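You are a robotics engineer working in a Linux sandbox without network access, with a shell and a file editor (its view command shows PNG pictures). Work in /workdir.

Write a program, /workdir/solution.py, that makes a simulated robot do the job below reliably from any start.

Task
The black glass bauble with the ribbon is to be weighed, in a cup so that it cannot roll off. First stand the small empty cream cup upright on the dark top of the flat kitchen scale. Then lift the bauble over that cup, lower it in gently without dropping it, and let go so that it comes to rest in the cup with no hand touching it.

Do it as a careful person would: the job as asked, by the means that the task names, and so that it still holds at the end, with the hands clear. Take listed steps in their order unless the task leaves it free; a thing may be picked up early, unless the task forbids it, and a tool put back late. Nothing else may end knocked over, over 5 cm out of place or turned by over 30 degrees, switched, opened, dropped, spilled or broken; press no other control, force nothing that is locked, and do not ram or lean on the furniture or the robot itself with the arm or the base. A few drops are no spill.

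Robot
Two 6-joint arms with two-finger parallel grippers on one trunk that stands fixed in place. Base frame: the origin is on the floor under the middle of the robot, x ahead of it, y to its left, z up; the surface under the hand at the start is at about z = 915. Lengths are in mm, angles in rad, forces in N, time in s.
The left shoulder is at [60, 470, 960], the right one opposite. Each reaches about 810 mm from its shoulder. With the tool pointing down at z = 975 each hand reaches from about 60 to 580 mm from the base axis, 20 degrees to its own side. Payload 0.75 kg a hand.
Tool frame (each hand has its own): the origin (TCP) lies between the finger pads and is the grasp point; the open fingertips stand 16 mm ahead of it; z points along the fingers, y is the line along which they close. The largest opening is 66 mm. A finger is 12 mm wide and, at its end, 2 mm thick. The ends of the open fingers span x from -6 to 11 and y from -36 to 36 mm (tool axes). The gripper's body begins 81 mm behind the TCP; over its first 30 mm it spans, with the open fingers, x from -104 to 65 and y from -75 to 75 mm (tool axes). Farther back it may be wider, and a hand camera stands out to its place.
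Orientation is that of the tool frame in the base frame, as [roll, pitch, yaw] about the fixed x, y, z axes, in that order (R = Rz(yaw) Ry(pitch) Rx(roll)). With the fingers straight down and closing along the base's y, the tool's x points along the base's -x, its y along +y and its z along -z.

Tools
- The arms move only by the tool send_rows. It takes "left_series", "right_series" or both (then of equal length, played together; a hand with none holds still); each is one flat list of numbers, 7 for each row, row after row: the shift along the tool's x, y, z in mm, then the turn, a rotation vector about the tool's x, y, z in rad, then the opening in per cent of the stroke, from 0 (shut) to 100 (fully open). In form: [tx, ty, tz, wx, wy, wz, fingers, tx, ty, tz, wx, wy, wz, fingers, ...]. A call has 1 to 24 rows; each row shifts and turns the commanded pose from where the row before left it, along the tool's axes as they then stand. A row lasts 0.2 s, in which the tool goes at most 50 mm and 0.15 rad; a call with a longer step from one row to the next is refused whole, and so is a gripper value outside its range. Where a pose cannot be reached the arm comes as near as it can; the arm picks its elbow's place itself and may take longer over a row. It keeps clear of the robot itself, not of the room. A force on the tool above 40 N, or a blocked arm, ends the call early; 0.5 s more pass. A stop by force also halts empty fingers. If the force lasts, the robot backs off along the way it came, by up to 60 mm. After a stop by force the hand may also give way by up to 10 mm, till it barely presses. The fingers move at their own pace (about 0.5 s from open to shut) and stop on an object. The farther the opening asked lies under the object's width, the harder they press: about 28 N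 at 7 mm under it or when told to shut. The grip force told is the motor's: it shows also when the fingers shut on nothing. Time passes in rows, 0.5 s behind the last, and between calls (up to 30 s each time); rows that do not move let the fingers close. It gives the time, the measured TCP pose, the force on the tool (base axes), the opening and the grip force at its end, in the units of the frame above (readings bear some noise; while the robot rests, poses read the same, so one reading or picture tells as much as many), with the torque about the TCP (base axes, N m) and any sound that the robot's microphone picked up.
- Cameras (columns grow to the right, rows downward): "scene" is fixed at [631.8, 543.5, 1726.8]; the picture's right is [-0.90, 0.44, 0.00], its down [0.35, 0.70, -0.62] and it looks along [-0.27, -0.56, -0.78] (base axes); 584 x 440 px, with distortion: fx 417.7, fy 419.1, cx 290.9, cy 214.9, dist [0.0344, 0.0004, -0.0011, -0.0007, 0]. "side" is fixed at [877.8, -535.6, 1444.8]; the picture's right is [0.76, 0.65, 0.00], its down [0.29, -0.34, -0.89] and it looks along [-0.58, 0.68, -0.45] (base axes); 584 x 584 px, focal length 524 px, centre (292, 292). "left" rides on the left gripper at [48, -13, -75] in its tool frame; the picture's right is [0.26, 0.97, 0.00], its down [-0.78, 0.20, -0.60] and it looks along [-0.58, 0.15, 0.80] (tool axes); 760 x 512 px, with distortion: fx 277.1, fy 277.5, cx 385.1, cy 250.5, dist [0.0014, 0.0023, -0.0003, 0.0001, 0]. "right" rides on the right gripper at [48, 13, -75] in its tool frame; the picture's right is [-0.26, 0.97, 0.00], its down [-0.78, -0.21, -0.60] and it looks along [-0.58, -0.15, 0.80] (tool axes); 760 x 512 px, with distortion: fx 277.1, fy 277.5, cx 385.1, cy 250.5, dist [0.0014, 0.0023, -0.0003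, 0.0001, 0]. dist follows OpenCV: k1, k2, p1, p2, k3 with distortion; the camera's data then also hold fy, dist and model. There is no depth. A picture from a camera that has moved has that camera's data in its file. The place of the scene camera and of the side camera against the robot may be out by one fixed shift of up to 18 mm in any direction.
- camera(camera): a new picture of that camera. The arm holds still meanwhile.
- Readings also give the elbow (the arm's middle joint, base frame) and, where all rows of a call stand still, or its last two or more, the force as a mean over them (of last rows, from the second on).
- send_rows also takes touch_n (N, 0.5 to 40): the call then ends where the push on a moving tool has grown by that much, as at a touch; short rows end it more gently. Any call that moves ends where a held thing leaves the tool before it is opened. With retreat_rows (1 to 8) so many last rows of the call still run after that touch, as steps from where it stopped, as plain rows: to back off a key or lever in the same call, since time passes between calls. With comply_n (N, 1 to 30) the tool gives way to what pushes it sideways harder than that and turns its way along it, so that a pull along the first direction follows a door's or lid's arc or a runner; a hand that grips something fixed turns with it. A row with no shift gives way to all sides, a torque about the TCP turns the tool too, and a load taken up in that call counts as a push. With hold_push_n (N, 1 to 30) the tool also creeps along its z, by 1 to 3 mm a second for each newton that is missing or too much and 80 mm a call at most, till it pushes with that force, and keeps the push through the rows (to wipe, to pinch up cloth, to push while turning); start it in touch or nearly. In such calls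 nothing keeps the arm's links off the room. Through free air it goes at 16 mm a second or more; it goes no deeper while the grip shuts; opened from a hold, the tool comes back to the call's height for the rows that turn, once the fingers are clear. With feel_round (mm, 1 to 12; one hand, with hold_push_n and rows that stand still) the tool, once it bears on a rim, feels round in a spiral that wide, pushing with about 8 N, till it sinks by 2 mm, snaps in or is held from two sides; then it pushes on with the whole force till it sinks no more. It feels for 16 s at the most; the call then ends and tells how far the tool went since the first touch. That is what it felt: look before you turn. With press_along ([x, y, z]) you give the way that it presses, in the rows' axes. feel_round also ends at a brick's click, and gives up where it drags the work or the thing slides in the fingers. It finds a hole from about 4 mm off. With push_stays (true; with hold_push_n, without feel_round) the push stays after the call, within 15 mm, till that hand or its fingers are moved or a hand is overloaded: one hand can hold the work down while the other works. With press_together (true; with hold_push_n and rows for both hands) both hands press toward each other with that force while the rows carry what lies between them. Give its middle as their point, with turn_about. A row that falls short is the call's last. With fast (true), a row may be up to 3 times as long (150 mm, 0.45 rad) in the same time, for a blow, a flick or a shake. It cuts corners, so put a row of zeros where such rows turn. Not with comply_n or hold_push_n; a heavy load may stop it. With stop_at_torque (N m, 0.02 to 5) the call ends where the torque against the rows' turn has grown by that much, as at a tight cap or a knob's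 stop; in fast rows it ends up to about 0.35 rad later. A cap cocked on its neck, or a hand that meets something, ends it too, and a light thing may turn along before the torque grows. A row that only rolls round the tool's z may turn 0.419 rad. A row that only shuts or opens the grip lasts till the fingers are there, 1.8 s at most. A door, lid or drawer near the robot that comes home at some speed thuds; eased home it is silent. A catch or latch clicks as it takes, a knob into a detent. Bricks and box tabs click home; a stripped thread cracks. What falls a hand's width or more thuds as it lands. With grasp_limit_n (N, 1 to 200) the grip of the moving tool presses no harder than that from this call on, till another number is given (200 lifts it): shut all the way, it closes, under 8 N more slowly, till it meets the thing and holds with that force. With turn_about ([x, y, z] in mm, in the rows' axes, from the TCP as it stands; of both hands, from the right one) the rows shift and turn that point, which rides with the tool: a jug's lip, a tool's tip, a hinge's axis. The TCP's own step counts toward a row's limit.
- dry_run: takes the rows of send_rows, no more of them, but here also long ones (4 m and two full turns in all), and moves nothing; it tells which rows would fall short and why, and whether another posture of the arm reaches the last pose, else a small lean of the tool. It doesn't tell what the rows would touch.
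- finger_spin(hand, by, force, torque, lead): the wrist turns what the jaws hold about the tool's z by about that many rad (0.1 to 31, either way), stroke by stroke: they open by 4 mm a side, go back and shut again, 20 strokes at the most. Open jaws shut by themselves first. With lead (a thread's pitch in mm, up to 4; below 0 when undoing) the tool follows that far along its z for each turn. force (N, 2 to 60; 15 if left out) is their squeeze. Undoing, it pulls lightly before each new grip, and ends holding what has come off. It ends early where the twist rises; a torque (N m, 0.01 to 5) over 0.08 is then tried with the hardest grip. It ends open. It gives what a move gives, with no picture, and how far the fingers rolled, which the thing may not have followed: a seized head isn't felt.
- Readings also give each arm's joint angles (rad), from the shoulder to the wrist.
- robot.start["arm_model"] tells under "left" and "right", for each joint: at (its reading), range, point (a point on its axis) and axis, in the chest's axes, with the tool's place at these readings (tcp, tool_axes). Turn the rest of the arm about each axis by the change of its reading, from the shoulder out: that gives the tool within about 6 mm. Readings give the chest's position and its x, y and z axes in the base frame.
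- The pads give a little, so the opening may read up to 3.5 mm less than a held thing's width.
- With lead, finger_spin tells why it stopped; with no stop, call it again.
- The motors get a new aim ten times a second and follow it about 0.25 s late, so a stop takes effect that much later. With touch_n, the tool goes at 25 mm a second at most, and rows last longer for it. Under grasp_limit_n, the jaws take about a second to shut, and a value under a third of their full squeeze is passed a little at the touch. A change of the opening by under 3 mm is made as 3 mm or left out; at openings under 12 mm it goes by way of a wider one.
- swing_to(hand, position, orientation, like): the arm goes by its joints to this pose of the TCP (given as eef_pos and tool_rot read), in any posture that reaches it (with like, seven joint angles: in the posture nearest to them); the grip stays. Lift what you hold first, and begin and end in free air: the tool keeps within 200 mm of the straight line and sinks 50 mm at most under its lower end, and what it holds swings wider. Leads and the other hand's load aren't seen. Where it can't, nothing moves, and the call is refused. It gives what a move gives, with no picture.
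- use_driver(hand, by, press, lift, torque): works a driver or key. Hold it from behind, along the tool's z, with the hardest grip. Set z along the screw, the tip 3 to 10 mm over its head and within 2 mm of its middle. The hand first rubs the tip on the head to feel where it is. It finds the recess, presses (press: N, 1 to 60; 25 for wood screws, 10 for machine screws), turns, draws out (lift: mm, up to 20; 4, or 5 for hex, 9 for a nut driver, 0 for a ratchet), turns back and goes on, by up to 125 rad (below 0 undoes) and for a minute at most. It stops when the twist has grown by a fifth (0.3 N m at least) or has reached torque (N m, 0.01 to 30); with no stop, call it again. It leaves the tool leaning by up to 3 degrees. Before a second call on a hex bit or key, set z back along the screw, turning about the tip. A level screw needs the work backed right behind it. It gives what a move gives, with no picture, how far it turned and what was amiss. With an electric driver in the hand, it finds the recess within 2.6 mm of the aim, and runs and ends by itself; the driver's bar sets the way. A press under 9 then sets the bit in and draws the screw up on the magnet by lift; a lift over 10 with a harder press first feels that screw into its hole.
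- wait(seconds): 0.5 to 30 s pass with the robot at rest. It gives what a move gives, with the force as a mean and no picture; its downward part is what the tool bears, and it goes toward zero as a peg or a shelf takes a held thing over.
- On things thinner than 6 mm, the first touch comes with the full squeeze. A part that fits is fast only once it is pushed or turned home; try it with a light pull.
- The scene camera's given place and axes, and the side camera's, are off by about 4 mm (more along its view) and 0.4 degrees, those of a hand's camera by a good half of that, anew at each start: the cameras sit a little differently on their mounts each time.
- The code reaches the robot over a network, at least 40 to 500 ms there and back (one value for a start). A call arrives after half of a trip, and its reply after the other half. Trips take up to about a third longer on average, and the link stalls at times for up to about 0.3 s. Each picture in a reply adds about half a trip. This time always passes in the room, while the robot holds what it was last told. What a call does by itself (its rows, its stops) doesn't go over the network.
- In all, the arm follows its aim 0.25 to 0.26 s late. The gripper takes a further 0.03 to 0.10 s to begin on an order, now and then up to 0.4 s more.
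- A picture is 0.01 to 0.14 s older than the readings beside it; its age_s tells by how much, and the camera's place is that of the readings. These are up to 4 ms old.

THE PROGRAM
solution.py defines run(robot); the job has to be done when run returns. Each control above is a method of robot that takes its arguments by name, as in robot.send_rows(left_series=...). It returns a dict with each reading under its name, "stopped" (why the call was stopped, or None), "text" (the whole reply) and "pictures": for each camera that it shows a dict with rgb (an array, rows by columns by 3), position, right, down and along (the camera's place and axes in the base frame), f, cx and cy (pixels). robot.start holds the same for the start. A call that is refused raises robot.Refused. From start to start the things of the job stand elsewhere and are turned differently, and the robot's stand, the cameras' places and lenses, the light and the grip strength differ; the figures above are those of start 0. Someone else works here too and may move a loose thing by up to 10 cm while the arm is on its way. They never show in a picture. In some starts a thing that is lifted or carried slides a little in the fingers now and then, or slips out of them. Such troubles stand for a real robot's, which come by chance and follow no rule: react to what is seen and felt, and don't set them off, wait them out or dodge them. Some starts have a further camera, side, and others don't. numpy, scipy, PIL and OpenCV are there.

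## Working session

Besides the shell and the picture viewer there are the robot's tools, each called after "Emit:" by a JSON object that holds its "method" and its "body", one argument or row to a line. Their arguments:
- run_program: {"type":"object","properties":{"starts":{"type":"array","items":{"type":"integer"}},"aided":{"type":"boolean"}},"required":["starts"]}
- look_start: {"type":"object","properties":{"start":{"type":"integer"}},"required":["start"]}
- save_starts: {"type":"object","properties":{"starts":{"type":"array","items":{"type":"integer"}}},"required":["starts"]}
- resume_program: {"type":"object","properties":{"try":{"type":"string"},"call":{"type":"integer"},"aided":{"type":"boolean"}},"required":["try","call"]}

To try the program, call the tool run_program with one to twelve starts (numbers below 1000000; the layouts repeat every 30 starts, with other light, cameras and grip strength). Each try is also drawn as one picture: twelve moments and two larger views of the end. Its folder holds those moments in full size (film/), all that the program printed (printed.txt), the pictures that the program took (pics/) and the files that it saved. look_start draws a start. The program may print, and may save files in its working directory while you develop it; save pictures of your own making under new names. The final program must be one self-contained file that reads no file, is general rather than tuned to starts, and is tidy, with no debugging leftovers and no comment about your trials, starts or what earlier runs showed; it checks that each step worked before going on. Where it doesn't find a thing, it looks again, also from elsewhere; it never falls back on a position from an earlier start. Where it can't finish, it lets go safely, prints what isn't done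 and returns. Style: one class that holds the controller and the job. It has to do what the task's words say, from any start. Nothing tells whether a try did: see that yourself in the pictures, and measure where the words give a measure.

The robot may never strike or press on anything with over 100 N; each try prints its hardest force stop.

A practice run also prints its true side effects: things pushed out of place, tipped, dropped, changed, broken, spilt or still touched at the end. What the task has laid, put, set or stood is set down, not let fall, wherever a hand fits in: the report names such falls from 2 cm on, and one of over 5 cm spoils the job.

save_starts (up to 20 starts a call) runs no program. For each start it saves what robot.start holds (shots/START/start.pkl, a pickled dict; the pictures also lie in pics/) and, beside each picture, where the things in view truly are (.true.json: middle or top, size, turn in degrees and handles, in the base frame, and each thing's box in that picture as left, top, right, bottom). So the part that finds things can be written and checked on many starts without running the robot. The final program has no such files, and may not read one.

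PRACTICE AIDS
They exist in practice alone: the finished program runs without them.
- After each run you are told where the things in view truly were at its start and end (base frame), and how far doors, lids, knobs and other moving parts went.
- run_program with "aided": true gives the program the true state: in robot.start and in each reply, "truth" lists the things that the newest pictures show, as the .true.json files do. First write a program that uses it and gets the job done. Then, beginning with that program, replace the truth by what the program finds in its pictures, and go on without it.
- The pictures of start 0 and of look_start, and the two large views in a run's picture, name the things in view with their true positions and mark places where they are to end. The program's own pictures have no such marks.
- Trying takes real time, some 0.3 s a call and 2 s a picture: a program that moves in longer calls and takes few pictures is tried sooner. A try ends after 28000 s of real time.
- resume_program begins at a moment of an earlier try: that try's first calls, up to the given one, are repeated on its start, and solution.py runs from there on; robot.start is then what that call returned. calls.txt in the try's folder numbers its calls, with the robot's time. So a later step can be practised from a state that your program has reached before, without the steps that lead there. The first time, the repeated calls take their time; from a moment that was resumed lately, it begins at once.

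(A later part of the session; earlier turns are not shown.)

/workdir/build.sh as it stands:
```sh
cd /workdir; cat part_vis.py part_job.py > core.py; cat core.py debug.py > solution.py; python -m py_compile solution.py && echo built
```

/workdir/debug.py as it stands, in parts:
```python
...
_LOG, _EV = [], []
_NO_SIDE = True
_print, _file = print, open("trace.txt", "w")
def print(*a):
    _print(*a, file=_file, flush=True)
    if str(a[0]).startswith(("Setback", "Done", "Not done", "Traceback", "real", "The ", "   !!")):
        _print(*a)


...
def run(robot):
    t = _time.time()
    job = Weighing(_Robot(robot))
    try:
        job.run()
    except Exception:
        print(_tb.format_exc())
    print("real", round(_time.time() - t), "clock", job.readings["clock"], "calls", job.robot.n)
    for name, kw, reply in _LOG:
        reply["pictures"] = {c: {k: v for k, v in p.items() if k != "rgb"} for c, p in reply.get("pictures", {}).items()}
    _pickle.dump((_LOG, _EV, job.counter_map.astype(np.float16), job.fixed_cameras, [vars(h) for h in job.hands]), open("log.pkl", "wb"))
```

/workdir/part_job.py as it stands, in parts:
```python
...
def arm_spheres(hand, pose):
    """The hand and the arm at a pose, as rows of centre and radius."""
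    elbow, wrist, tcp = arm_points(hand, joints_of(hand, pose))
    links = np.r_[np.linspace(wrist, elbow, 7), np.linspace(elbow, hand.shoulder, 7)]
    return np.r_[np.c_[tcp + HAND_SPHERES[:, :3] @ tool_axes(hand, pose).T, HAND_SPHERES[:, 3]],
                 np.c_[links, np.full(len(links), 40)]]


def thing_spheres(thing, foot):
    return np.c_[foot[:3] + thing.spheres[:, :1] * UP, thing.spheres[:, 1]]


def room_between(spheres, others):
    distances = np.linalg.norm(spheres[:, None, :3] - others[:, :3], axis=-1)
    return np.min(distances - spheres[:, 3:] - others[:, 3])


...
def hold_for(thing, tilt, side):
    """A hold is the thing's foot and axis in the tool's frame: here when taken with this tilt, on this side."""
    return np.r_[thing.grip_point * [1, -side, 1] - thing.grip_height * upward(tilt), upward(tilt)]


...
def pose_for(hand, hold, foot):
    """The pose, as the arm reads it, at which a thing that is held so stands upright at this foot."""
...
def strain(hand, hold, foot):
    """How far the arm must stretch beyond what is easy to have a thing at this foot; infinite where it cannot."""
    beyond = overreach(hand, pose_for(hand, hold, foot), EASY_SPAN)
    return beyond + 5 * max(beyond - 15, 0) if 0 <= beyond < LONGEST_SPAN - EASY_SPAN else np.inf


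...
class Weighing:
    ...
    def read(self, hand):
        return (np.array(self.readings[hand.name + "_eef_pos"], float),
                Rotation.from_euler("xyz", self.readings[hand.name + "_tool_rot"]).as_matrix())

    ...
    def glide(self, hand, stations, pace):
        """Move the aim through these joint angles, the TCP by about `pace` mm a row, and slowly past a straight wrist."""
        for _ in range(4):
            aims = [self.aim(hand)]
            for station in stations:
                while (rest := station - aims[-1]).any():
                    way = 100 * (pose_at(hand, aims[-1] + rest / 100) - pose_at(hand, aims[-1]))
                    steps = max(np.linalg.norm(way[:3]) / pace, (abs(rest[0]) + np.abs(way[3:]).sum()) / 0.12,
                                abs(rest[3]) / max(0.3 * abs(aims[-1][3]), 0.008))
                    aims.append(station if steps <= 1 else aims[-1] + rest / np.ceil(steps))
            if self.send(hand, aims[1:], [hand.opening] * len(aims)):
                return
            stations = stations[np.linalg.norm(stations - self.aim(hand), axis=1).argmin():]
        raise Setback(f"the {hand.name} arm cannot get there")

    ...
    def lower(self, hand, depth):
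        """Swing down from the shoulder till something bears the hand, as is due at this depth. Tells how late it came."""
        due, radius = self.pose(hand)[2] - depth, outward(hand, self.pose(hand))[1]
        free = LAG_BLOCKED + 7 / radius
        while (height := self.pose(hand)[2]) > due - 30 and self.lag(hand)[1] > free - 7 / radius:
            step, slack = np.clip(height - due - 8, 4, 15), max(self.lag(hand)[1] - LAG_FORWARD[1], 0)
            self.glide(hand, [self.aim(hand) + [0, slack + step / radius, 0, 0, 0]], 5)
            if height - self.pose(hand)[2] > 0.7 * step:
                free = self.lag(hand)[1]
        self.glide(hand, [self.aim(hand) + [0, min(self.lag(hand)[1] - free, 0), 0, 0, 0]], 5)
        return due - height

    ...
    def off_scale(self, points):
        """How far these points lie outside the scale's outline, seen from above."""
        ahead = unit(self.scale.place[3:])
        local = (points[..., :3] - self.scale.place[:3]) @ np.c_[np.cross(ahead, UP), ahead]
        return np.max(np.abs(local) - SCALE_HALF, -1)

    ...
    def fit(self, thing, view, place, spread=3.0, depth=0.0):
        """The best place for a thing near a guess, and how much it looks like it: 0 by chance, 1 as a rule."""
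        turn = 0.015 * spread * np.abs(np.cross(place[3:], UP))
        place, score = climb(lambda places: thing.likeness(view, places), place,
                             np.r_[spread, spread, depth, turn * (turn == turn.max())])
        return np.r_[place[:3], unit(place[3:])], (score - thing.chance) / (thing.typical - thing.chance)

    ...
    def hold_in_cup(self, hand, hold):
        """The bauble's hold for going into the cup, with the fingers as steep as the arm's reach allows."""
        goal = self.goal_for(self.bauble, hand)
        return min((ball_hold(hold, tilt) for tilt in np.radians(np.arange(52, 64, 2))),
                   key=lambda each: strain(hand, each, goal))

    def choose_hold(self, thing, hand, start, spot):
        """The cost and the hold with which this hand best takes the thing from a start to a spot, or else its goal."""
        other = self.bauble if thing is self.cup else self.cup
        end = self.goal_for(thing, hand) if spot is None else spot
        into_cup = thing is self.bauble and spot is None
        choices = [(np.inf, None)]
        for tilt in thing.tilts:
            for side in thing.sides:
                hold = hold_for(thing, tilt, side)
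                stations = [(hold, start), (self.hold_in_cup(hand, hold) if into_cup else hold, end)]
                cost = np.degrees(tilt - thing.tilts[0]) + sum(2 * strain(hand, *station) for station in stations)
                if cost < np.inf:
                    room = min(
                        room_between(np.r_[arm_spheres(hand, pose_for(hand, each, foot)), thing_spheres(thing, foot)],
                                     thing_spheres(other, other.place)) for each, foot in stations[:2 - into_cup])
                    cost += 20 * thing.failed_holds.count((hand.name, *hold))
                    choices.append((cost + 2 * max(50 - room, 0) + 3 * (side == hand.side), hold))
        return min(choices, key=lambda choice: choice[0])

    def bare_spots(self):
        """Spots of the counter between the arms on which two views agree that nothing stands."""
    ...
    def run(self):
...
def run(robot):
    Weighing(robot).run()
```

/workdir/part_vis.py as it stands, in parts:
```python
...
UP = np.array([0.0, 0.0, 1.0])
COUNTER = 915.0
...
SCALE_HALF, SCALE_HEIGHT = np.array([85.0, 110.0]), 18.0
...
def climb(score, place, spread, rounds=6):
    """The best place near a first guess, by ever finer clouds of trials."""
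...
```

```bash
cd /workdir; awk 'length>120{print FILENAME": "FNR": "length}' part_vis.py part_job.py; python -m pyflakes core.py 2>&1 | head; sed -n 125,470p part_job.py | sed -n '1,45p;255,346p'
```

```text
part_job.py: 230: 122
part_job.py: 282: 122
part_job.py: 394: 122
python3.13: No module named pyflakes
        pose[:3] = foot[:3] - hand.shift - tool_axes(hand, pose) @ anchor
    return pose


def strain(hand, hold, foot):
    """How far the arm must stretch beyond what is easy to have a thing at this foot; infinite where it cannot."""
    beyond = overreach(hand, pose_for(hand, hold, foot), EASY_SPAN)
    return beyond + 5 * max(beyond - 15, 0) if 0 <= beyond < LONGEST_SPAN - EASY_SPAN else np.inf


def make_thing(name, **traits):
    """A thing's place is its foot and its axis; for the scale, its middle and the way to its display."""
    return SimpleNamespace(name=name, place=None, missed_at=[], failed_holds=[], **traits)


class Setback(Exception):
    """A step did not work out."""


class Weighing:
    """Drives both arms by sight, and stands the cup on the scale and the bauble in the cup."""

    def __init__(self, robot):
        self.robot = robot
        self.readings = robot.start
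        self.scale = make_thing("scale", likeness=scale_likeness, chance=2.8, typical=4.5)
        self.cup = make_thing(
            "cup", likeness=cup_likeness, chance=3.5, typical=5.5, edges=cup_edges, sharp=0.33,
            spheres=np.array([[22, 42], [46, 44]]), tilts=np.radians([25, 30, 35, 40, 45, 50]), sides=(1, -1),
            grip_point=np.array([5, CUP_RADIUS - CUP_WALL / 2 - 1, 2]), grip_height=CUP_HEIGHT - 8,
            opening=44, widths=(3, 13), squeeze=200)
        self.bauble = make_thing(
            "bauble", likeness=bauble_likeness, chance=2.5, typical=4.0, edges=bauble_edges, sharp=0.5,
            spheres=np.array([[22, 24], [60, 20], [100, 26], [135, 20], [165, 20]]),
            tilts=np.radians([66, 70]), sides=(0,), grip_point=np.array([5, 0, 6]), grip_height=58,
            opening=FULL_OPENING, widths=(10, 24), squeeze=15)
        self.hands = [self.make_hand("left", 1), self.make_hand("right", -1)]
        self.views = {}
        self.fixed_cameras = {}
        self.counter_map = None

    # The arms

    def make_hand(self, name, side):
        hand = SimpleNamespace(name=name, side=side, shoulder=SHOULDER * [1, side, 1], shift=np.zeros(3),
                                  for name, (position, axes) in self.fixed_cameras.items()}
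            for hand in self.hands:
                hand.shift = np.zeros(3)
            self.map_counter()

    # Finding things

    def off_scale(self, points):
        """How far these points lie outside the scale's outline, seen from above."""
        ahead = unit(self.scale.place[3:])
        local = (points[..., :3] - self.scale.place[:3]) @ np.c_[np.cross(ahead, UP), ahead]
        return np.max(np.abs(local) - SCALE_HALF, -1)

    def grounded(self, places):
        """These places at the height of what they stand on."""
        return places + (COUNTER + SCALE_HEIGHT * (self.off_scale(places) < 0) - places[..., 2])[..., None] * np.eye(6)[2]

    def trial_places(self, thing, middle, radius):
        step = 10 if thing is self.scale else 4
        low, high = np.maximum(middle[:2] - radius, [220, -650]), np.minimum(middle[:2] + radius, [820, 650])
        x, y = np.meshgrid(*(np.arange(a, b + 1, step) for a, b in zip(low, high)))
        feet = np.c_[x.ravel(), y.ravel(), np.full(x.size, COUNTER)]
        if thing is self.scale:
            return np.concatenate([np.c_[feet, np.tile([np.cos(a), np.sin(a), 0], (len(feet), 1))]
                                   for a in np.radians(np.arange(0, 180, 10))])
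        return self.grounded(np.c_[feet, np.tile(UP, (len(feet), 1))])

    def fit(self, thing, view, place, spread=3.0, depth=0.0):
        """The best place for a thing near a guess, and how much it looks like it: 0 by chance, 1 as a rule."""
        turn = 0.015 * spread * np.abs(np.cross(place[3:], UP))
        place, score = climb(lambda places: thing.likeness(view, places), place,
                             np.r_[spread, spread, depth, turn * (turn == turn.max())])
        return np.r_[place[:3], unit(place[3:])], (score - thing.chance) / (thing.typical - thing.chance)

    def weigh_up(self, thing, guess):
        """The evidence of all views for a thing near this guess, and its place in the most telling one."""
        fits = [(*self.fit(thing, view, guess), zoom(view, guess[:3]))
                for view in self.views.values() if in_view(view, guess)]
        place = max(fits, key=lambda fit: fit[1] * fit[2], default=[guess])[0]
        doubt = 0.7 * sum(apart(place, missed) < 30 for missed in thing.missed_at)
        return sum(max(score, 0) for _, score, _ in fits) - doubt, place

    def search(self, thing, middle, radius, needed=0.45):
        """Look for a thing within a radius, in the views at hand. Tells whether it is there."""
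        trials = self.trial_places(thing, middle, radius)
        best, found = needed, None
        for view in self.views.values():
            places = trials[in_view(view, trials)]
            if len(places):
                scores = in_batches(lambda batch: thing.likeness(view, batch), places)
                guesses = peaks(places, scores, 25, 3 if radius < 200 else 6)
                if thing is self.scale:
                    guesses += [guess * [1, 1, 1, -1, -1, 1] for guess in guesses]
                for guess in guesses:
                    guess, score = self.fit(thing, view, guess)
                    if score > 0:
                        evidence, place = self.weigh_up(thing, guess)
                        if evidence > best:
                            best, found = evidence, place
            if best > 1.2:
                break
        if found is not None:
            thing.place = found
        return found is not None

    def find_again(self, thing):
        """Find a thing where it was or near there, in the views at hand. Views from afar only tell of a clear move."""
        if thing.place is None:
            return False
        evidence, place = self.weigh_up(thing, thing.place)
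        if evidence > 0.6:
            if self.close_views(thing) or np.linalg.norm(place - thing.place) > 8:
                thing.place = place
            return True
        return self.search(thing, thing.place, 140)

    def follow(self, thing):
        """Keep the place of a thing that an arm may hide, unless the views clearly show it elsewhere."""
        evidence, _ = self.weigh_up(thing, thing.place)
        if evidence < 0.6:
            self.search(thing, thing.place, 140, evidence + 0.8)

    def close_views(self, thing):
        return [view for view in self.views.values()
                if in_view(view, thing.place) and np.linalg.norm(view.pos - thing.place[:3]) < 330]

    def find(self, thing):
        """Find a thing anywhere on the counter, if need be with the hands' cameras from several places."""
        if self.find_again(thing) or self.search(thing, np.zeros(2), np.inf):
            return
        for hand in self.hands:
            self.park(hand)
```

```bash
cd /workdir && cat > t28.py <<'EOF'
import re,glob,numpy as np
for f in sorted(glob.glob('runs/0*/trace.txt')):
    t=open(f).read()
    m=re.findall(r'watch cup (\w+) .*true \[(.*?)\]',t)
    if not m:continue
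    P=[np.array(x[1].split(),float)[:2] for x in m]
    for i in range(1,min(len(P),4)):
        if m[i][0]=='False' and np.linalg.norm(P[i]-P[0])>15:
            d=lambda p:int(min(np.hypot(p[0]-60,p[1]-470),np.hypot(p[0]-60,p[1]+470)))
            print(f[5:-10],P[0],'->',P[i],int(np.linalg.norm(P[i]-P[0])),'reach',d(P[0]),d(P[i]));break
EOF
python t28.py
```

```text
013_start32 [ 464. -268.] -> [ 516. -289.] 56 reach 451 490
013_start44 [ 612. -191.] -> [ 554. -211.] 61 reach 618 557
013_start51 [ 501. -478.] -> [ 531. -417.] 67 reach 441 473
014_start57 [ 523. -300.] -> [ 465. -244.] 80 reach 493 463
014_start58 [ 440. -281.] -> [ 399. -326.] 60 reach 424 368
014_start59 [ 589. -109.] -> [ 641. -157.] 70 reach 640 659
015_start59 [ 589. -109.] -> [ 546. -138.] 51 reach 640 588
015_start65 [ 506. -302.] -> [ 556. -313.] 51 reach 476 520
016_start65 [ 506. -302.] -> [ 451. -308.] 55 reach 476 423
016_start67 [ 452. -371.] -> [ 397. -357.] 56 reach 404 355
016_start71 [ 464. -359.] -> [ 393. -293.] 96 reach 418 377
017_start75 [486. -63.] -> [ 454. -124.] 68 reach 589 524
```

```bash
cd /workdir && python - <<'EOF'
s=open('part_job.py').read()
def rep(a,b,n=1):
    global s
    assert s.count(a)==n,(s.count(a),a)
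    s=s.replace(a,b)
rep('''            spheres=np.array([[22, 42], [46, 44]]), tilts=np.radians([25, 30, 35, 40, 45, 50]), sides=(1, -1),
''','''            spheres=np.array([[22, 42], [46, 44]]), sides=(1, -1),
            tilt_costs={25: 0, 30: 5, 35: 10, 40: 15, 45: 20, 50: 25, 58: 200, 66: 400},
''')
rep("tilts=np.radians([66, 70]), sides=(0,),","tilt_costs={66: 0, 70: 4}, sides=(0,),")
a=s.index("        for tilt in thing.tilts:");b=s.index("        return min(choices, key=lambda choice: choice[0])\n\n    def bare_spots")
s=s[:a]+'''        for (tilt, cost), side in product(thing.tilt_costs.items(), thing.sides):
            hold = hold_for(thing, np.radians(tilt), side)
            stations = [(hold, start), (self.hold_in_cup(hand, hold) if into_cup else hold, end)]
            cost += sum(2 * strain(hand, *station) for station in stations)
            if cost < np.inf:
                room = min(room_between(
                    np.r_[arm_spheres(hand, pose_for(hand, each, foot)), thing_spheres(thing, foot)],
                    thing_spheres(other, other.place)) for each, foot in stations[:2 - into_cup])
                cost += 20 * thing.failed_holds.count((hand.name, *hold))
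                choices.append((cost + 2 * max(50 - room, 0) + 3 * (side == hand.side), hold))
'''+s[b:]
rep('''    def fit(self, thing, view, place, spread=3.0, depth=0.0):
        """The best place for a thing near a guess, and how much it looks like it: 0 by chance, 1 as a rule."""
        turn = 0.015 * spread * np.abs(np.cross(place[3:], UP))
        place, score = climb(lambda places: thing.likeness(view, places), place,
                             np.r_[spread, spread, depth, turn * (turn == turn.max())])
''','''    def fit(self, thing, view, place):
        """The best place for a thing near a guess, and how much it looks like it: 0 by chance, 1 as a rule."""
        turn = 0.045 * np.abs(np.cross(place[3:], UP))
        place, score = climb(lambda places: thing.likeness(view, places), place,
                             np.r_[3, 3, 0, turn * (turn == turn.max())])
''')
rep('''        return places + (COUNTER + SCALE_HEIGHT * (self.off_scale(places) < 0) - places[..., 2])[..., None] * np.eye(6)[2]
''','''        places = places.copy()
        places[..., 2] = COUNTER + SCALE_HEIGHT * (self.off_scale(places) < 0)
        return places
''')
rep('''"""Move the aim through these joint angles, the TCP by about `pace` mm a row, and slowly past a straight wrist."""''',
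'''"""Move the aim through these joint angles: by about `pace` mm a row, and slowly past a straight wrist."""''')
rep('''"""Swing down from the shoulder till something bears the hand, as is due at this depth. Tells how late it came."""''',
'''"""Swing down from the shoulder till something bears the hand. Tells how far beyond this depth that was."""''')
open('part_job.py','w').write(s)
s=open('part_vis.py').read()
s='''"""Stand the cream cup on the kitchen scale, then lower the glass bauble into it.

The fixed cameras map the grain of the counter, and each picture from a hand is placed on that map, so that the
fingers and the things are measured in one frame however the soft joints sag. Things are found by laying their
outlines over the pictures. The cup is pinched by its wall and the bauble by its neck; what one arm cannot carry
all the way is set down for the other. Lengths are in mm, angles in rad.
"""
from itertools import product
'''+s
open('part_vis.py','w').write(s)
s=open('debug.py').read()
rep("_NO_SIDE = True","_NO_SIDE = False")
rep('''    try:
        job.run()''','''    job.cup.tilt_costs = {[66, 58][int(robot.start["left_eef_pos"][0] * 10) % 2]: 0}  # FORCE
    try:
        job.run()''')
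open('debug.py','w').write(s)
EOF
sh build.sh; awk 'length>120{print FILENAME": "FNR": "length}' part_vis.py part_job.py
```

```text
built
```

Emit:
{"method": "run_program", "body": {
  "starts": [86,87,88,89,90,91],
  "aided": true
}}

```text
start 86: the program ran to its end; ended at 217 s after 124 calls; force stops 0; side effects: none; picture: runs/018_start86/film.png
truly, at the start (base frame, mm): tasting cup middle [480.0, -330.0, 948.0], turned -126.0 degrees; kitchen scale pan top [596.0, -168.0, 933.0], turned 180.0 degrees; glass bauble middle [459.0, 158.0, 1005.0], turned -8.0 degrees; kitchen scale tare button middle [541.0, -64.0, 934.0], slid to -0.0 (shut 0.0, open 2.0); kitchen scale middle [596.0, -150.0, 924.0], turned 180.0 degrees; sponge middle [630.0, 290.0, 931.0]
truly, at the end (base frame, mm): tasting cup middle [601.0, -153.0, 966.0], turned -83.0 degrees; kitchen scale pan top [596.0, -168.0, 933.0], turned -180.0 degrees; glass bauble middle [632.0, -134.0, 1019.0], turned -36.0 degrees; film lid middle [576.0, -600.0, 973.0], its own corners [[550.0, -564.0, 972.0], [550.0, -636.0, 972.0], [610.0, -636.0, 972.0], [610.0, -564.0, 972.0]], 100% lying open; rice cup middle [580.0, -600.0, 944.0], turned -90.0 degrees; sponge middle [630.0, 290.0, 931.0]
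truly, parts that move: kitchen scale tare button slides from 0 (shut) to 2 (open) mm: -0 at the start, -0 to -0 on the way, -0 at the end
Done: the bauble rests in the cup on the scale.
real 395 clock 216.7 calls 124

start 87: the program ran to its end; ended at 250 s after 126 calls; force stops 0; side effects: none; picture: runs/018_start87/film.png
truly, at the start (base frame, mm): tasting cup middle [523.0, -300.0, 948.0], turned 98.0 degrees; kitchen scale pan top [550.0, -77.0, 933.0], turned 180.0 degrees; glass bauble middle [403.0, 50.0, 1005.0], turned 5.0 degrees; film lid middle [576.0, -700.0, 973.0], its own corners [[550.0, -664.0, 972.0], [550.0, -736.0, 972.0], [610.0, -736.0, 972.0], [610.0, -664.0, 972.0]], 100% lying open
truly, at the end (base frame, mm): tasting cup middle [548.0, -84.0, 966.0], turned 149.0 degrees; kitchen scale pan top [550.0, -77.0, 933.0], turned 180.0 degrees; glass bauble middle [576.0, -62.0, 1021.0], turned -17.0 degrees; film lid middle [576.0, -700.0, 973.0], its own corners [[550.0, -664.0, 972.0], [550.0, -736.0, 972.0], [610.0, -736.0, 972.0], [610.0, -664.0, 972.0]], 100% lying open; rice cup middle [580.0, -700.0, 944.0], turned -90.0 degrees
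truly, parts that move: kitchen scale tare button slides from 0 (shut) to 2 (open) mm: -0 at the start, -0 to -0 on the way, -0 at the end; linen drawer slides from 0 (shut) to 410 (open) mm: 0 at the start, 0 to 0 on the way, 0 at the end
Setback: the cup is not where it was.
Done: the bauble rests in the cup on the scale.
real 466 clock 250.0 calls 126

start 88: the program ran to its end; ended at 570 s after 298 calls; force stops 1, the hardest at 47 N; side effects: none; picture: runs/018_start88/film.png
truly, at the start (base frame, mm): tasting cup middle [440.0, -281.0, 948.0], turned -5.0 degrees; kitchen scale pan top [600.0, -134.0, 933.0], turned 180.0 degrees; glass bauble middle [551.0, 178.0, 1005.0], turned 159.0 degrees; kitchen scale tare button middle [545.0, -30.0, 934.0], slid to -0.0 (shut 0.0, open 2.0); kitchen scale middle [600.0, -116.0, 924.0], turned 180.0 degrees
truly, at the end (base frame, mm): tasting cup middle [614.0, -118.0, 966.0], turned 34.0 degrees; kitchen scale pan top [600.0, -134.0, 933.0], turned -180.0 degrees; glass bauble middle [646.0, -101.0, 1020.0], turned 127.0 degrees
truly, parts that move: kitchen scale tare button slides from 0 (shut) to 2 (open) mm: -0 at the start, -0 to -0 on the way, -0 at the end; linen drawer slides from 0 (shut) to 410 (open) mm: 0 at the start, 0 to 0 on the way, 0 at the end
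   !! 22 stopped in row 1 (right hand): the force on the tool passed its limit at 47 N (the readings are from after the stop); the commanded pose is now the measured one []
Setback: the right arm was stopped: stopped in row 1 (right hand): the force on the tool passed its limit at 47 N (the readings are from after the stop); the commanded pose is now the measured one.
Setback: something is in the way of the right hand.
Setback: something is in the way of the right hand.
Setback: something is in the way of the right hand.
Done: the bauble rests in the cup on the scale.
real 977 clock 570.0 calls 298

start 89: the program ran to its end; ended at 411 s after 264 calls; force stops 0; side effects: none; picture: runs/018_start89/film.png
truly, at the start (base frame, mm): tasting cup middle [589.0, -109.0, 948.0], turned -133.0 degrees; kitchen scale pan top [600.0, 128.0, 933.0], turned 180.0 degrees; glass bauble middle [457.0, 381.0, 1005.0], turned 127.0 degrees; kitchen scale tare button middle [545.0, 232.0, 934.0], slid to -0.0 (shut 0.0, open 2.0); film lid middle [626.0, -450.0, 973.0], its own corners [[600.0, -414.0, 972.0], [600.0, -486.0, 972.0], [660.0, -486.0, 972.0], [660.0, -414.0, 972.0]], 100% lying open; rice cup middle [630.0, -450.0, 944.0], turned -90.0 degrees; kitchen scale middle [600.0, 146.0, 924.0], turned 180.0 degrees
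truly, at the end (base frame, mm): tasting cup middle [617.0, 131.0, 966.0], turned -56.0 degrees; kitchen scale pan top [600.0, 128.0, 933.0], turned -180.0 degrees; glass bauble middle [649.0, 113.0, 1021.0], turned 105.0 degrees; film lid middle [626.0, -450.0, 973.0], its own corners [[600.0, -414.0, 972.0], [600.0, -486.0, 972.0], [660.0, -486.0, 972.0], [660.0, -414.0, 972.0]], 100% lying open; rice cup middle [630.0, -450.0, 944.0], turned -90.0 degrees; kitchen scale tare button middle [545.0, 232.0, 934.0], slid to -0.0 (shut 0.0, open 2.0)
truly, parts that move: kitchen scale tare button slides from 0 (shut) to 2 (open) mm: -0 at the start, -0 to -0 on the way, -0 at the end; linen drawer slides from 0 (shut) to 410 (open) mm: 0 at the start, 0 to 0 on the way, 0 at the end; dial turns from 0 (shut) to 355 (open) degrees: 0 at the start, 0 to 0 on the way, 0 at the end
Setback: something is in the way of the left hand.
Setback: something is in the way of the left hand.
Setback: something is in the way of the left hand.
Done: the bauble rests in the cup on the scale.
real 771 clock 410.7 calls 264

start 90: the program ran to its end; ended at 1205 s after 308 calls; force stops 0; side effects: none; picture: runs/018_start90/film.png
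truly, at the start (base frame, mm): tasting cup middle [421.0, -199.0, 948.0], turned 167.0 degrees; kitchen scale pan top [550.0, 83.0, 933.0], turned 180.0 degrees; glass bauble middle [625.0, 314.0, 1005.0], turned 80.0 degrees; kitchen scale tare button middle [495.0, 187.0, 934.0], slid to -0.0 (shut 0.0, open 2.0); kitchen scale middle [550.0, 101.0, 924.0], turned 180.0 degrees
truly, at the end (base frame, mm): tasting cup middle [510.0, -47.0, 954.0], turned 167.0 degrees; kitchen scale pan top [550.0, 83.0, 933.0], turned 180.0 degrees; glass bauble middle [625.0, 314.0, 1005.0], turned 80.0 degrees; film lid middle [576.0, -400.0, 973.0], its own corners [[550.0, -364.0, 972.0], [550.0, -436.0, 972.0], [610.0, -436.0, 972.0], [610.0, -364.0, 972.0]], 100% lying open; rice cup middle [580.0, -400.0, 944.0], turned -90.0 degrees; cereal bowl middle [610.0, -590.0, 949.0], turned 180.0 degrees; sponge middle [630.0, 490.0, 931.0]; kitchen scale tare button middle [495.0, 187.0, 934.0], slid to -0.0 (shut 0.0, open 2.0)
truly, parts that move: kitchen scale tare button slides from 0 (shut) to 2 (open) mm: -0 at the start, -0 to -0 on the way, -0 at the end; cutlery drawer slides from 0 (shut) to 410 (open) mm: 0 at the start, 0 to 0 on the way, 0 at the end; linen drawer slides from 0 (shut) to 410 (open) mm: 0 at the start, 0 to 0 on the way, 0 at the end
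Setback: the cup is nowhere to be seen.
Setback: the cup is nowhere to be seen.
Setback: the cup is nowhere to be seen.
Setback: the cup is nowhere to be seen.
Setback: the cup is nowhere to be seen.
Setback: the cup is nowhere to be seen.
Setback: the cup is nowhere to be seen.
Setback: the cup is nowhere to be seen.
Setback: the cup is nowhere to be seen.
Not done: the cup is not on the scale, and the bauble is not in the cup.
real 2970 clock 1203.3 calls 308

start 91: the program ran to its end; ended at 199 s after 104 calls; force stops 0; side effects: none; picture: runs/018_start91/film.png
truly, at the start (base frame, mm): tasting cup middle [419.0, -316.0, 948.0], turned -134.0 degrees; kitchen scale pan top [550.0, -149.0, 933.0], turned 180.0 degrees; glass bauble middle [367.0, 44.0, 1005.0], turned 17.0 degrees; kitchen scale middle [550.0, -131.0, 924.0], turned 180.0 degrees; film lid middle [576.0, -500.0, 973.0], its own corners [[550.0, -464.0, 972.0], [550.0, -536.0, 972.0], [610.0, -536.0, 972.0], [610.0, -464.0, 972.0]], 100% lying open; kitchen scale tare button middle [495.0, -45.0, 934.0], slid to -0.0 (shut 0.0, open 2.0); sponge middle [630.0, 390.0, 931.0]; rice cup middle [580.0, -500.0, 944.0], turned -90.0 degrees
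truly, at the end (base frame, mm): tasting cup middle [549.0, -134.0, 966.0], turned -92.0 degrees; kitchen scale pan top [550.0, -149.0, 933.0], turned 180.0 degrees; glass bauble middle [579.0, -113.0, 1021.0], turned -2.0 degrees; film lid middle [576.0, -500.0, 973.0], its own corners [[550.0, -464.0, 972.0], [550.0, -536.0, 972.0], [610.0, -536.0, 972.0], [610.0, -464.0, 972.0]], 100% lying open; rice cup middle [580.0, -500.0, 944.0], turned -90.0 degrees; sponge middle [630.0, 390.0, 931.0]; cereal bowl middle [610.0, -690.0, 949.0], turned 180.0 degrees
truly, parts that move: kitchen scale tare button slides from 0 (shut) to 2 (open) mm: -0 at the start, -0 to -0 on the way, -0 at the end; dial turns from 0 (shut) to 355 (open) degrees: 0 at the start, 0 to 0 on the way, 0 at the end
Done: the bauble rests in the cup on the scale.
real 358 clock 199.3 calls 104
```

```bash
cd /workdir; cat build.sh; cat debug.py; wc -l part_vis.py part_job.py core.py; ls runs | tail -20
```

```text
cd /workdir; cat part_vis.py part_job.py > core.py; cat core.py debug.py > solution.py; python -m py_compile solution.py && echo built


# ---- development only ----
import pickle as _pickle, time as _time, traceback as _tb
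np.set_printoptions(precision=2, suppress=True, linewidth=200)
_LOG, _EV = [], []
_NO_SIDE = False
_print, _file = print, open("trace.txt", "w")


def print(*a):
    _print(*a, file=_file, flush=True)
    if str(a[0]).startswith(("Setback", "Done", "Not done", "Traceback", "real", "The ", "   !!")):
        _print(*a)


class _Robot:
    def __init__(s, robot):
        s.r, s.start, s.Refused, s.n = robot, robot.start, robot.Refused, 0
        if _NO_SIDE:
            s.start["pictures"].pop("side", None)
        _LOG.append(("start", {}, robot.start))

    def __getattr__(s, name):
        def call(**kw):
            reply = getattr(s.r, name)(**kw)
            s.n += 1
            _LOG.append((name, kw, {k: v for k, v in reply.items() if k != "text" or reply["stopped"] or "sound" in v}))
            if any("out of reach" in k for k in reply):
                print("   !! short", s.n, [v[:110] for k, v in reply.items() if "out of reach" in k])
            if reply["stopped"] or "sound" in reply["text"]:
                print("   !!", s.n, reply["stopped"], [l for l in reply["text"].split("\n") if "sound" in l])
            return reply
        return call


def _truth(name):
    key = {"cup": "tasting cup", "bauble": "glass bauble", "scale": "kitchen scale"}[name]
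    for l in [l for l in _LOG if l[2].get("pictures")][:-5:-1]:
        for t in l[2].get("truth", []):
            if t["name"] == key:
                return np.r_[t["centre"][:2], t["foot_top_z"][0], t["tilt"]]


def _wrap(name, show):
    old = getattr(Weighing, name, None)
    if old is None:
        return

    def new(self, *a, **kw):
        try:
            out = old(self, *a, **kw)
        except Setback as e:
            print(f"{self.robot.n:3d} {name} raised: {e} {_Q[0]} true cup {_truth('cup')} bauble {_truth('bauble')}")
            raise
        text = show(self, out, *a, **kw)
        if text:
            print(f"{self.robot.n:3d} {name} {text}")
        return out
    setattr(Weighing, name, new)


def _look(self, v, hand):
    _EV.append(dict(n=self.robot.n, hand=hand.name, pos=v.pos, axes=v.axes, tcp=v.tcp, tool=v.tool, placed=v.placed, hold=None if hand.hold is None else hand.hold.copy(),
                    opening=self.readings[hand.name + "_grip_width"], places={t.name: t.place for t in (self.cup, self.bauble, self.scale)}))
    r = self.readings
    return (f"{hand.name[0]} {'' if v.placed else 'UNPLACED'} tcp {np.round(v.tcp, 1)} lag {np.round(1e3 * self.lag(hand)).astype(int)} shift {np.round(hand.shift, 1)} "
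            f"tw {np.round(np.degrees(Rotation.from_matrix(hand.twist).as_rotvec()), 1)} t/r {np.round(np.degrees(self.pose(hand)[3:]))} F {np.round(r[hand.name + '_contact_force'])} "
            f"w {r[hand.name + '_grip_width']} {r[hand.name + '_finger_force']}")


def _upd(self, hand):
    next(e for e in _EV[::-1] if e["hand"] == hand.name).update(hold=None if hand.hold is None else hand.hold.copy(), places={t.name: t.place for t in (self.cup, self.bauble, self.scale)})


def _held(self, v, thing, hand, *a, **kw):
    _upd(self, hand)
    v = self.views[hand.name]
    return f"hold {hand.hold} foot {np.round(v.tcp + v.tool @ hand.hold[:3], 1)} axis {v.tool @ hand.hold[3:]} {_Q[0]} true {_truth(thing.name)}"


_fit, _refine, _mouth, _Q = Weighing.fit, refine, mouth_contrast, [""]


def refine(edges, view, start, leeway):
    out = _refine(edges, view, start, leeway)
    _Q[0] = f"q {edges(view, start[None])[0]:.2f}->{out[1]:.2f} by {np.round((out[0] - start)[:3], 1)}"
    return out


def mouth_contrast(view, place):
    out = _mouth(view, place)
    print(f"    mouth {out:.2f} {_Q[0]}")
    return out


_wrap("look", _look)
_wrap("watch", lambda self, ok, thing, *a, **k: _upd(self, next(h for h in self.hands if self.views.get(h.name) is a[0])) or f"{thing.name} {ok} {thing.place[:3]} {_Q[0]} true {_truth(thing.name)}")
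_wrap("watch_held", _held)
_wrap("search", lambda self, ok, thing, m, r, *a, **k: f"{thing.name} r {r} {ok} {thing.place}")
_wrap("find_again", lambda self, ok, thing: thing.place is not None and f"{thing.name} {ok} {thing.place} {[(n, round(float(_fit(self, thing, v, thing.place)[1]), 2)) for n, v in self.views.items()]}")
_wrap("follow", lambda self, ok, thing: f"{thing.name} {thing.place} {[(n, round(float(_fit(self, thing, v, thing.place)[1]), 2)) for n, v in self.views.items() if in_view(v, thing.place)]}")
_wrap("lift", lambda self, out, hand, h: f"{h} z {self.pose(hand)[2]:.1f} lag {1e3 * self.lag(hand)[1]:.0f}")
_wrap("plan", lambda self, out, thing: f"{thing.name} {out[0].name} hold {out[1]} tilt {np.degrees(np.arccos(-out[1][5])):.0f} spot {out[2]}")
_wrap("lower", lambda self, out, hand, depth: f"{depth:.1f} late {out:.1f} cup {_truth('cup')} bauble {_truth('bauble')} z {self.pose(hand)[2]:.1f} lag {1e3 * self.lag(hand)[1]:.0f}")
_wrap("calibrate", lambda self, out: f"{[(h.shift, h.true_lens - h.lens) for h in self.hands]} {list(self.views)}")


def run(robot):
    t = _time.time()
    job = Weighing(_Robot(robot))
    job.cup.tilt_costs = {[66, 58][int(robot.start["left_eef_pos"][0] * 10) % 2]: 0}  # FORCE
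    try:
        job.run()
    except Exception:
        print(_tb.format_exc())
    print("real", round(_time.time() - t), "clock", job.readings["clock"], "calls", job.robot.n)
    for name, kw, reply in _LOG:
        reply["pictures"] = {c: {k: v for k, v in p.items() if k != "rgb"} for c, p in reply.get("pictures", {}).items()}
    _pickle.dump((_LOG, _EV, job.counter_map.astype(np.float16), job.fixed_cameras, [vars(h) for h in job.hands]), open("log.pkl", "wb"))
   393 part_vis.py
   749 part_job.py
  1142 core.py
  2284 total
016_start73
016_start74
017_start70
017_start75
017_start76
017_start77
017_start78
017_start79
017_start80
017_start81
017_start82
017_start83
017_start84
017_start85
018_start86
018_start87
018_start88
018_start89
018_start90
018_start91
```

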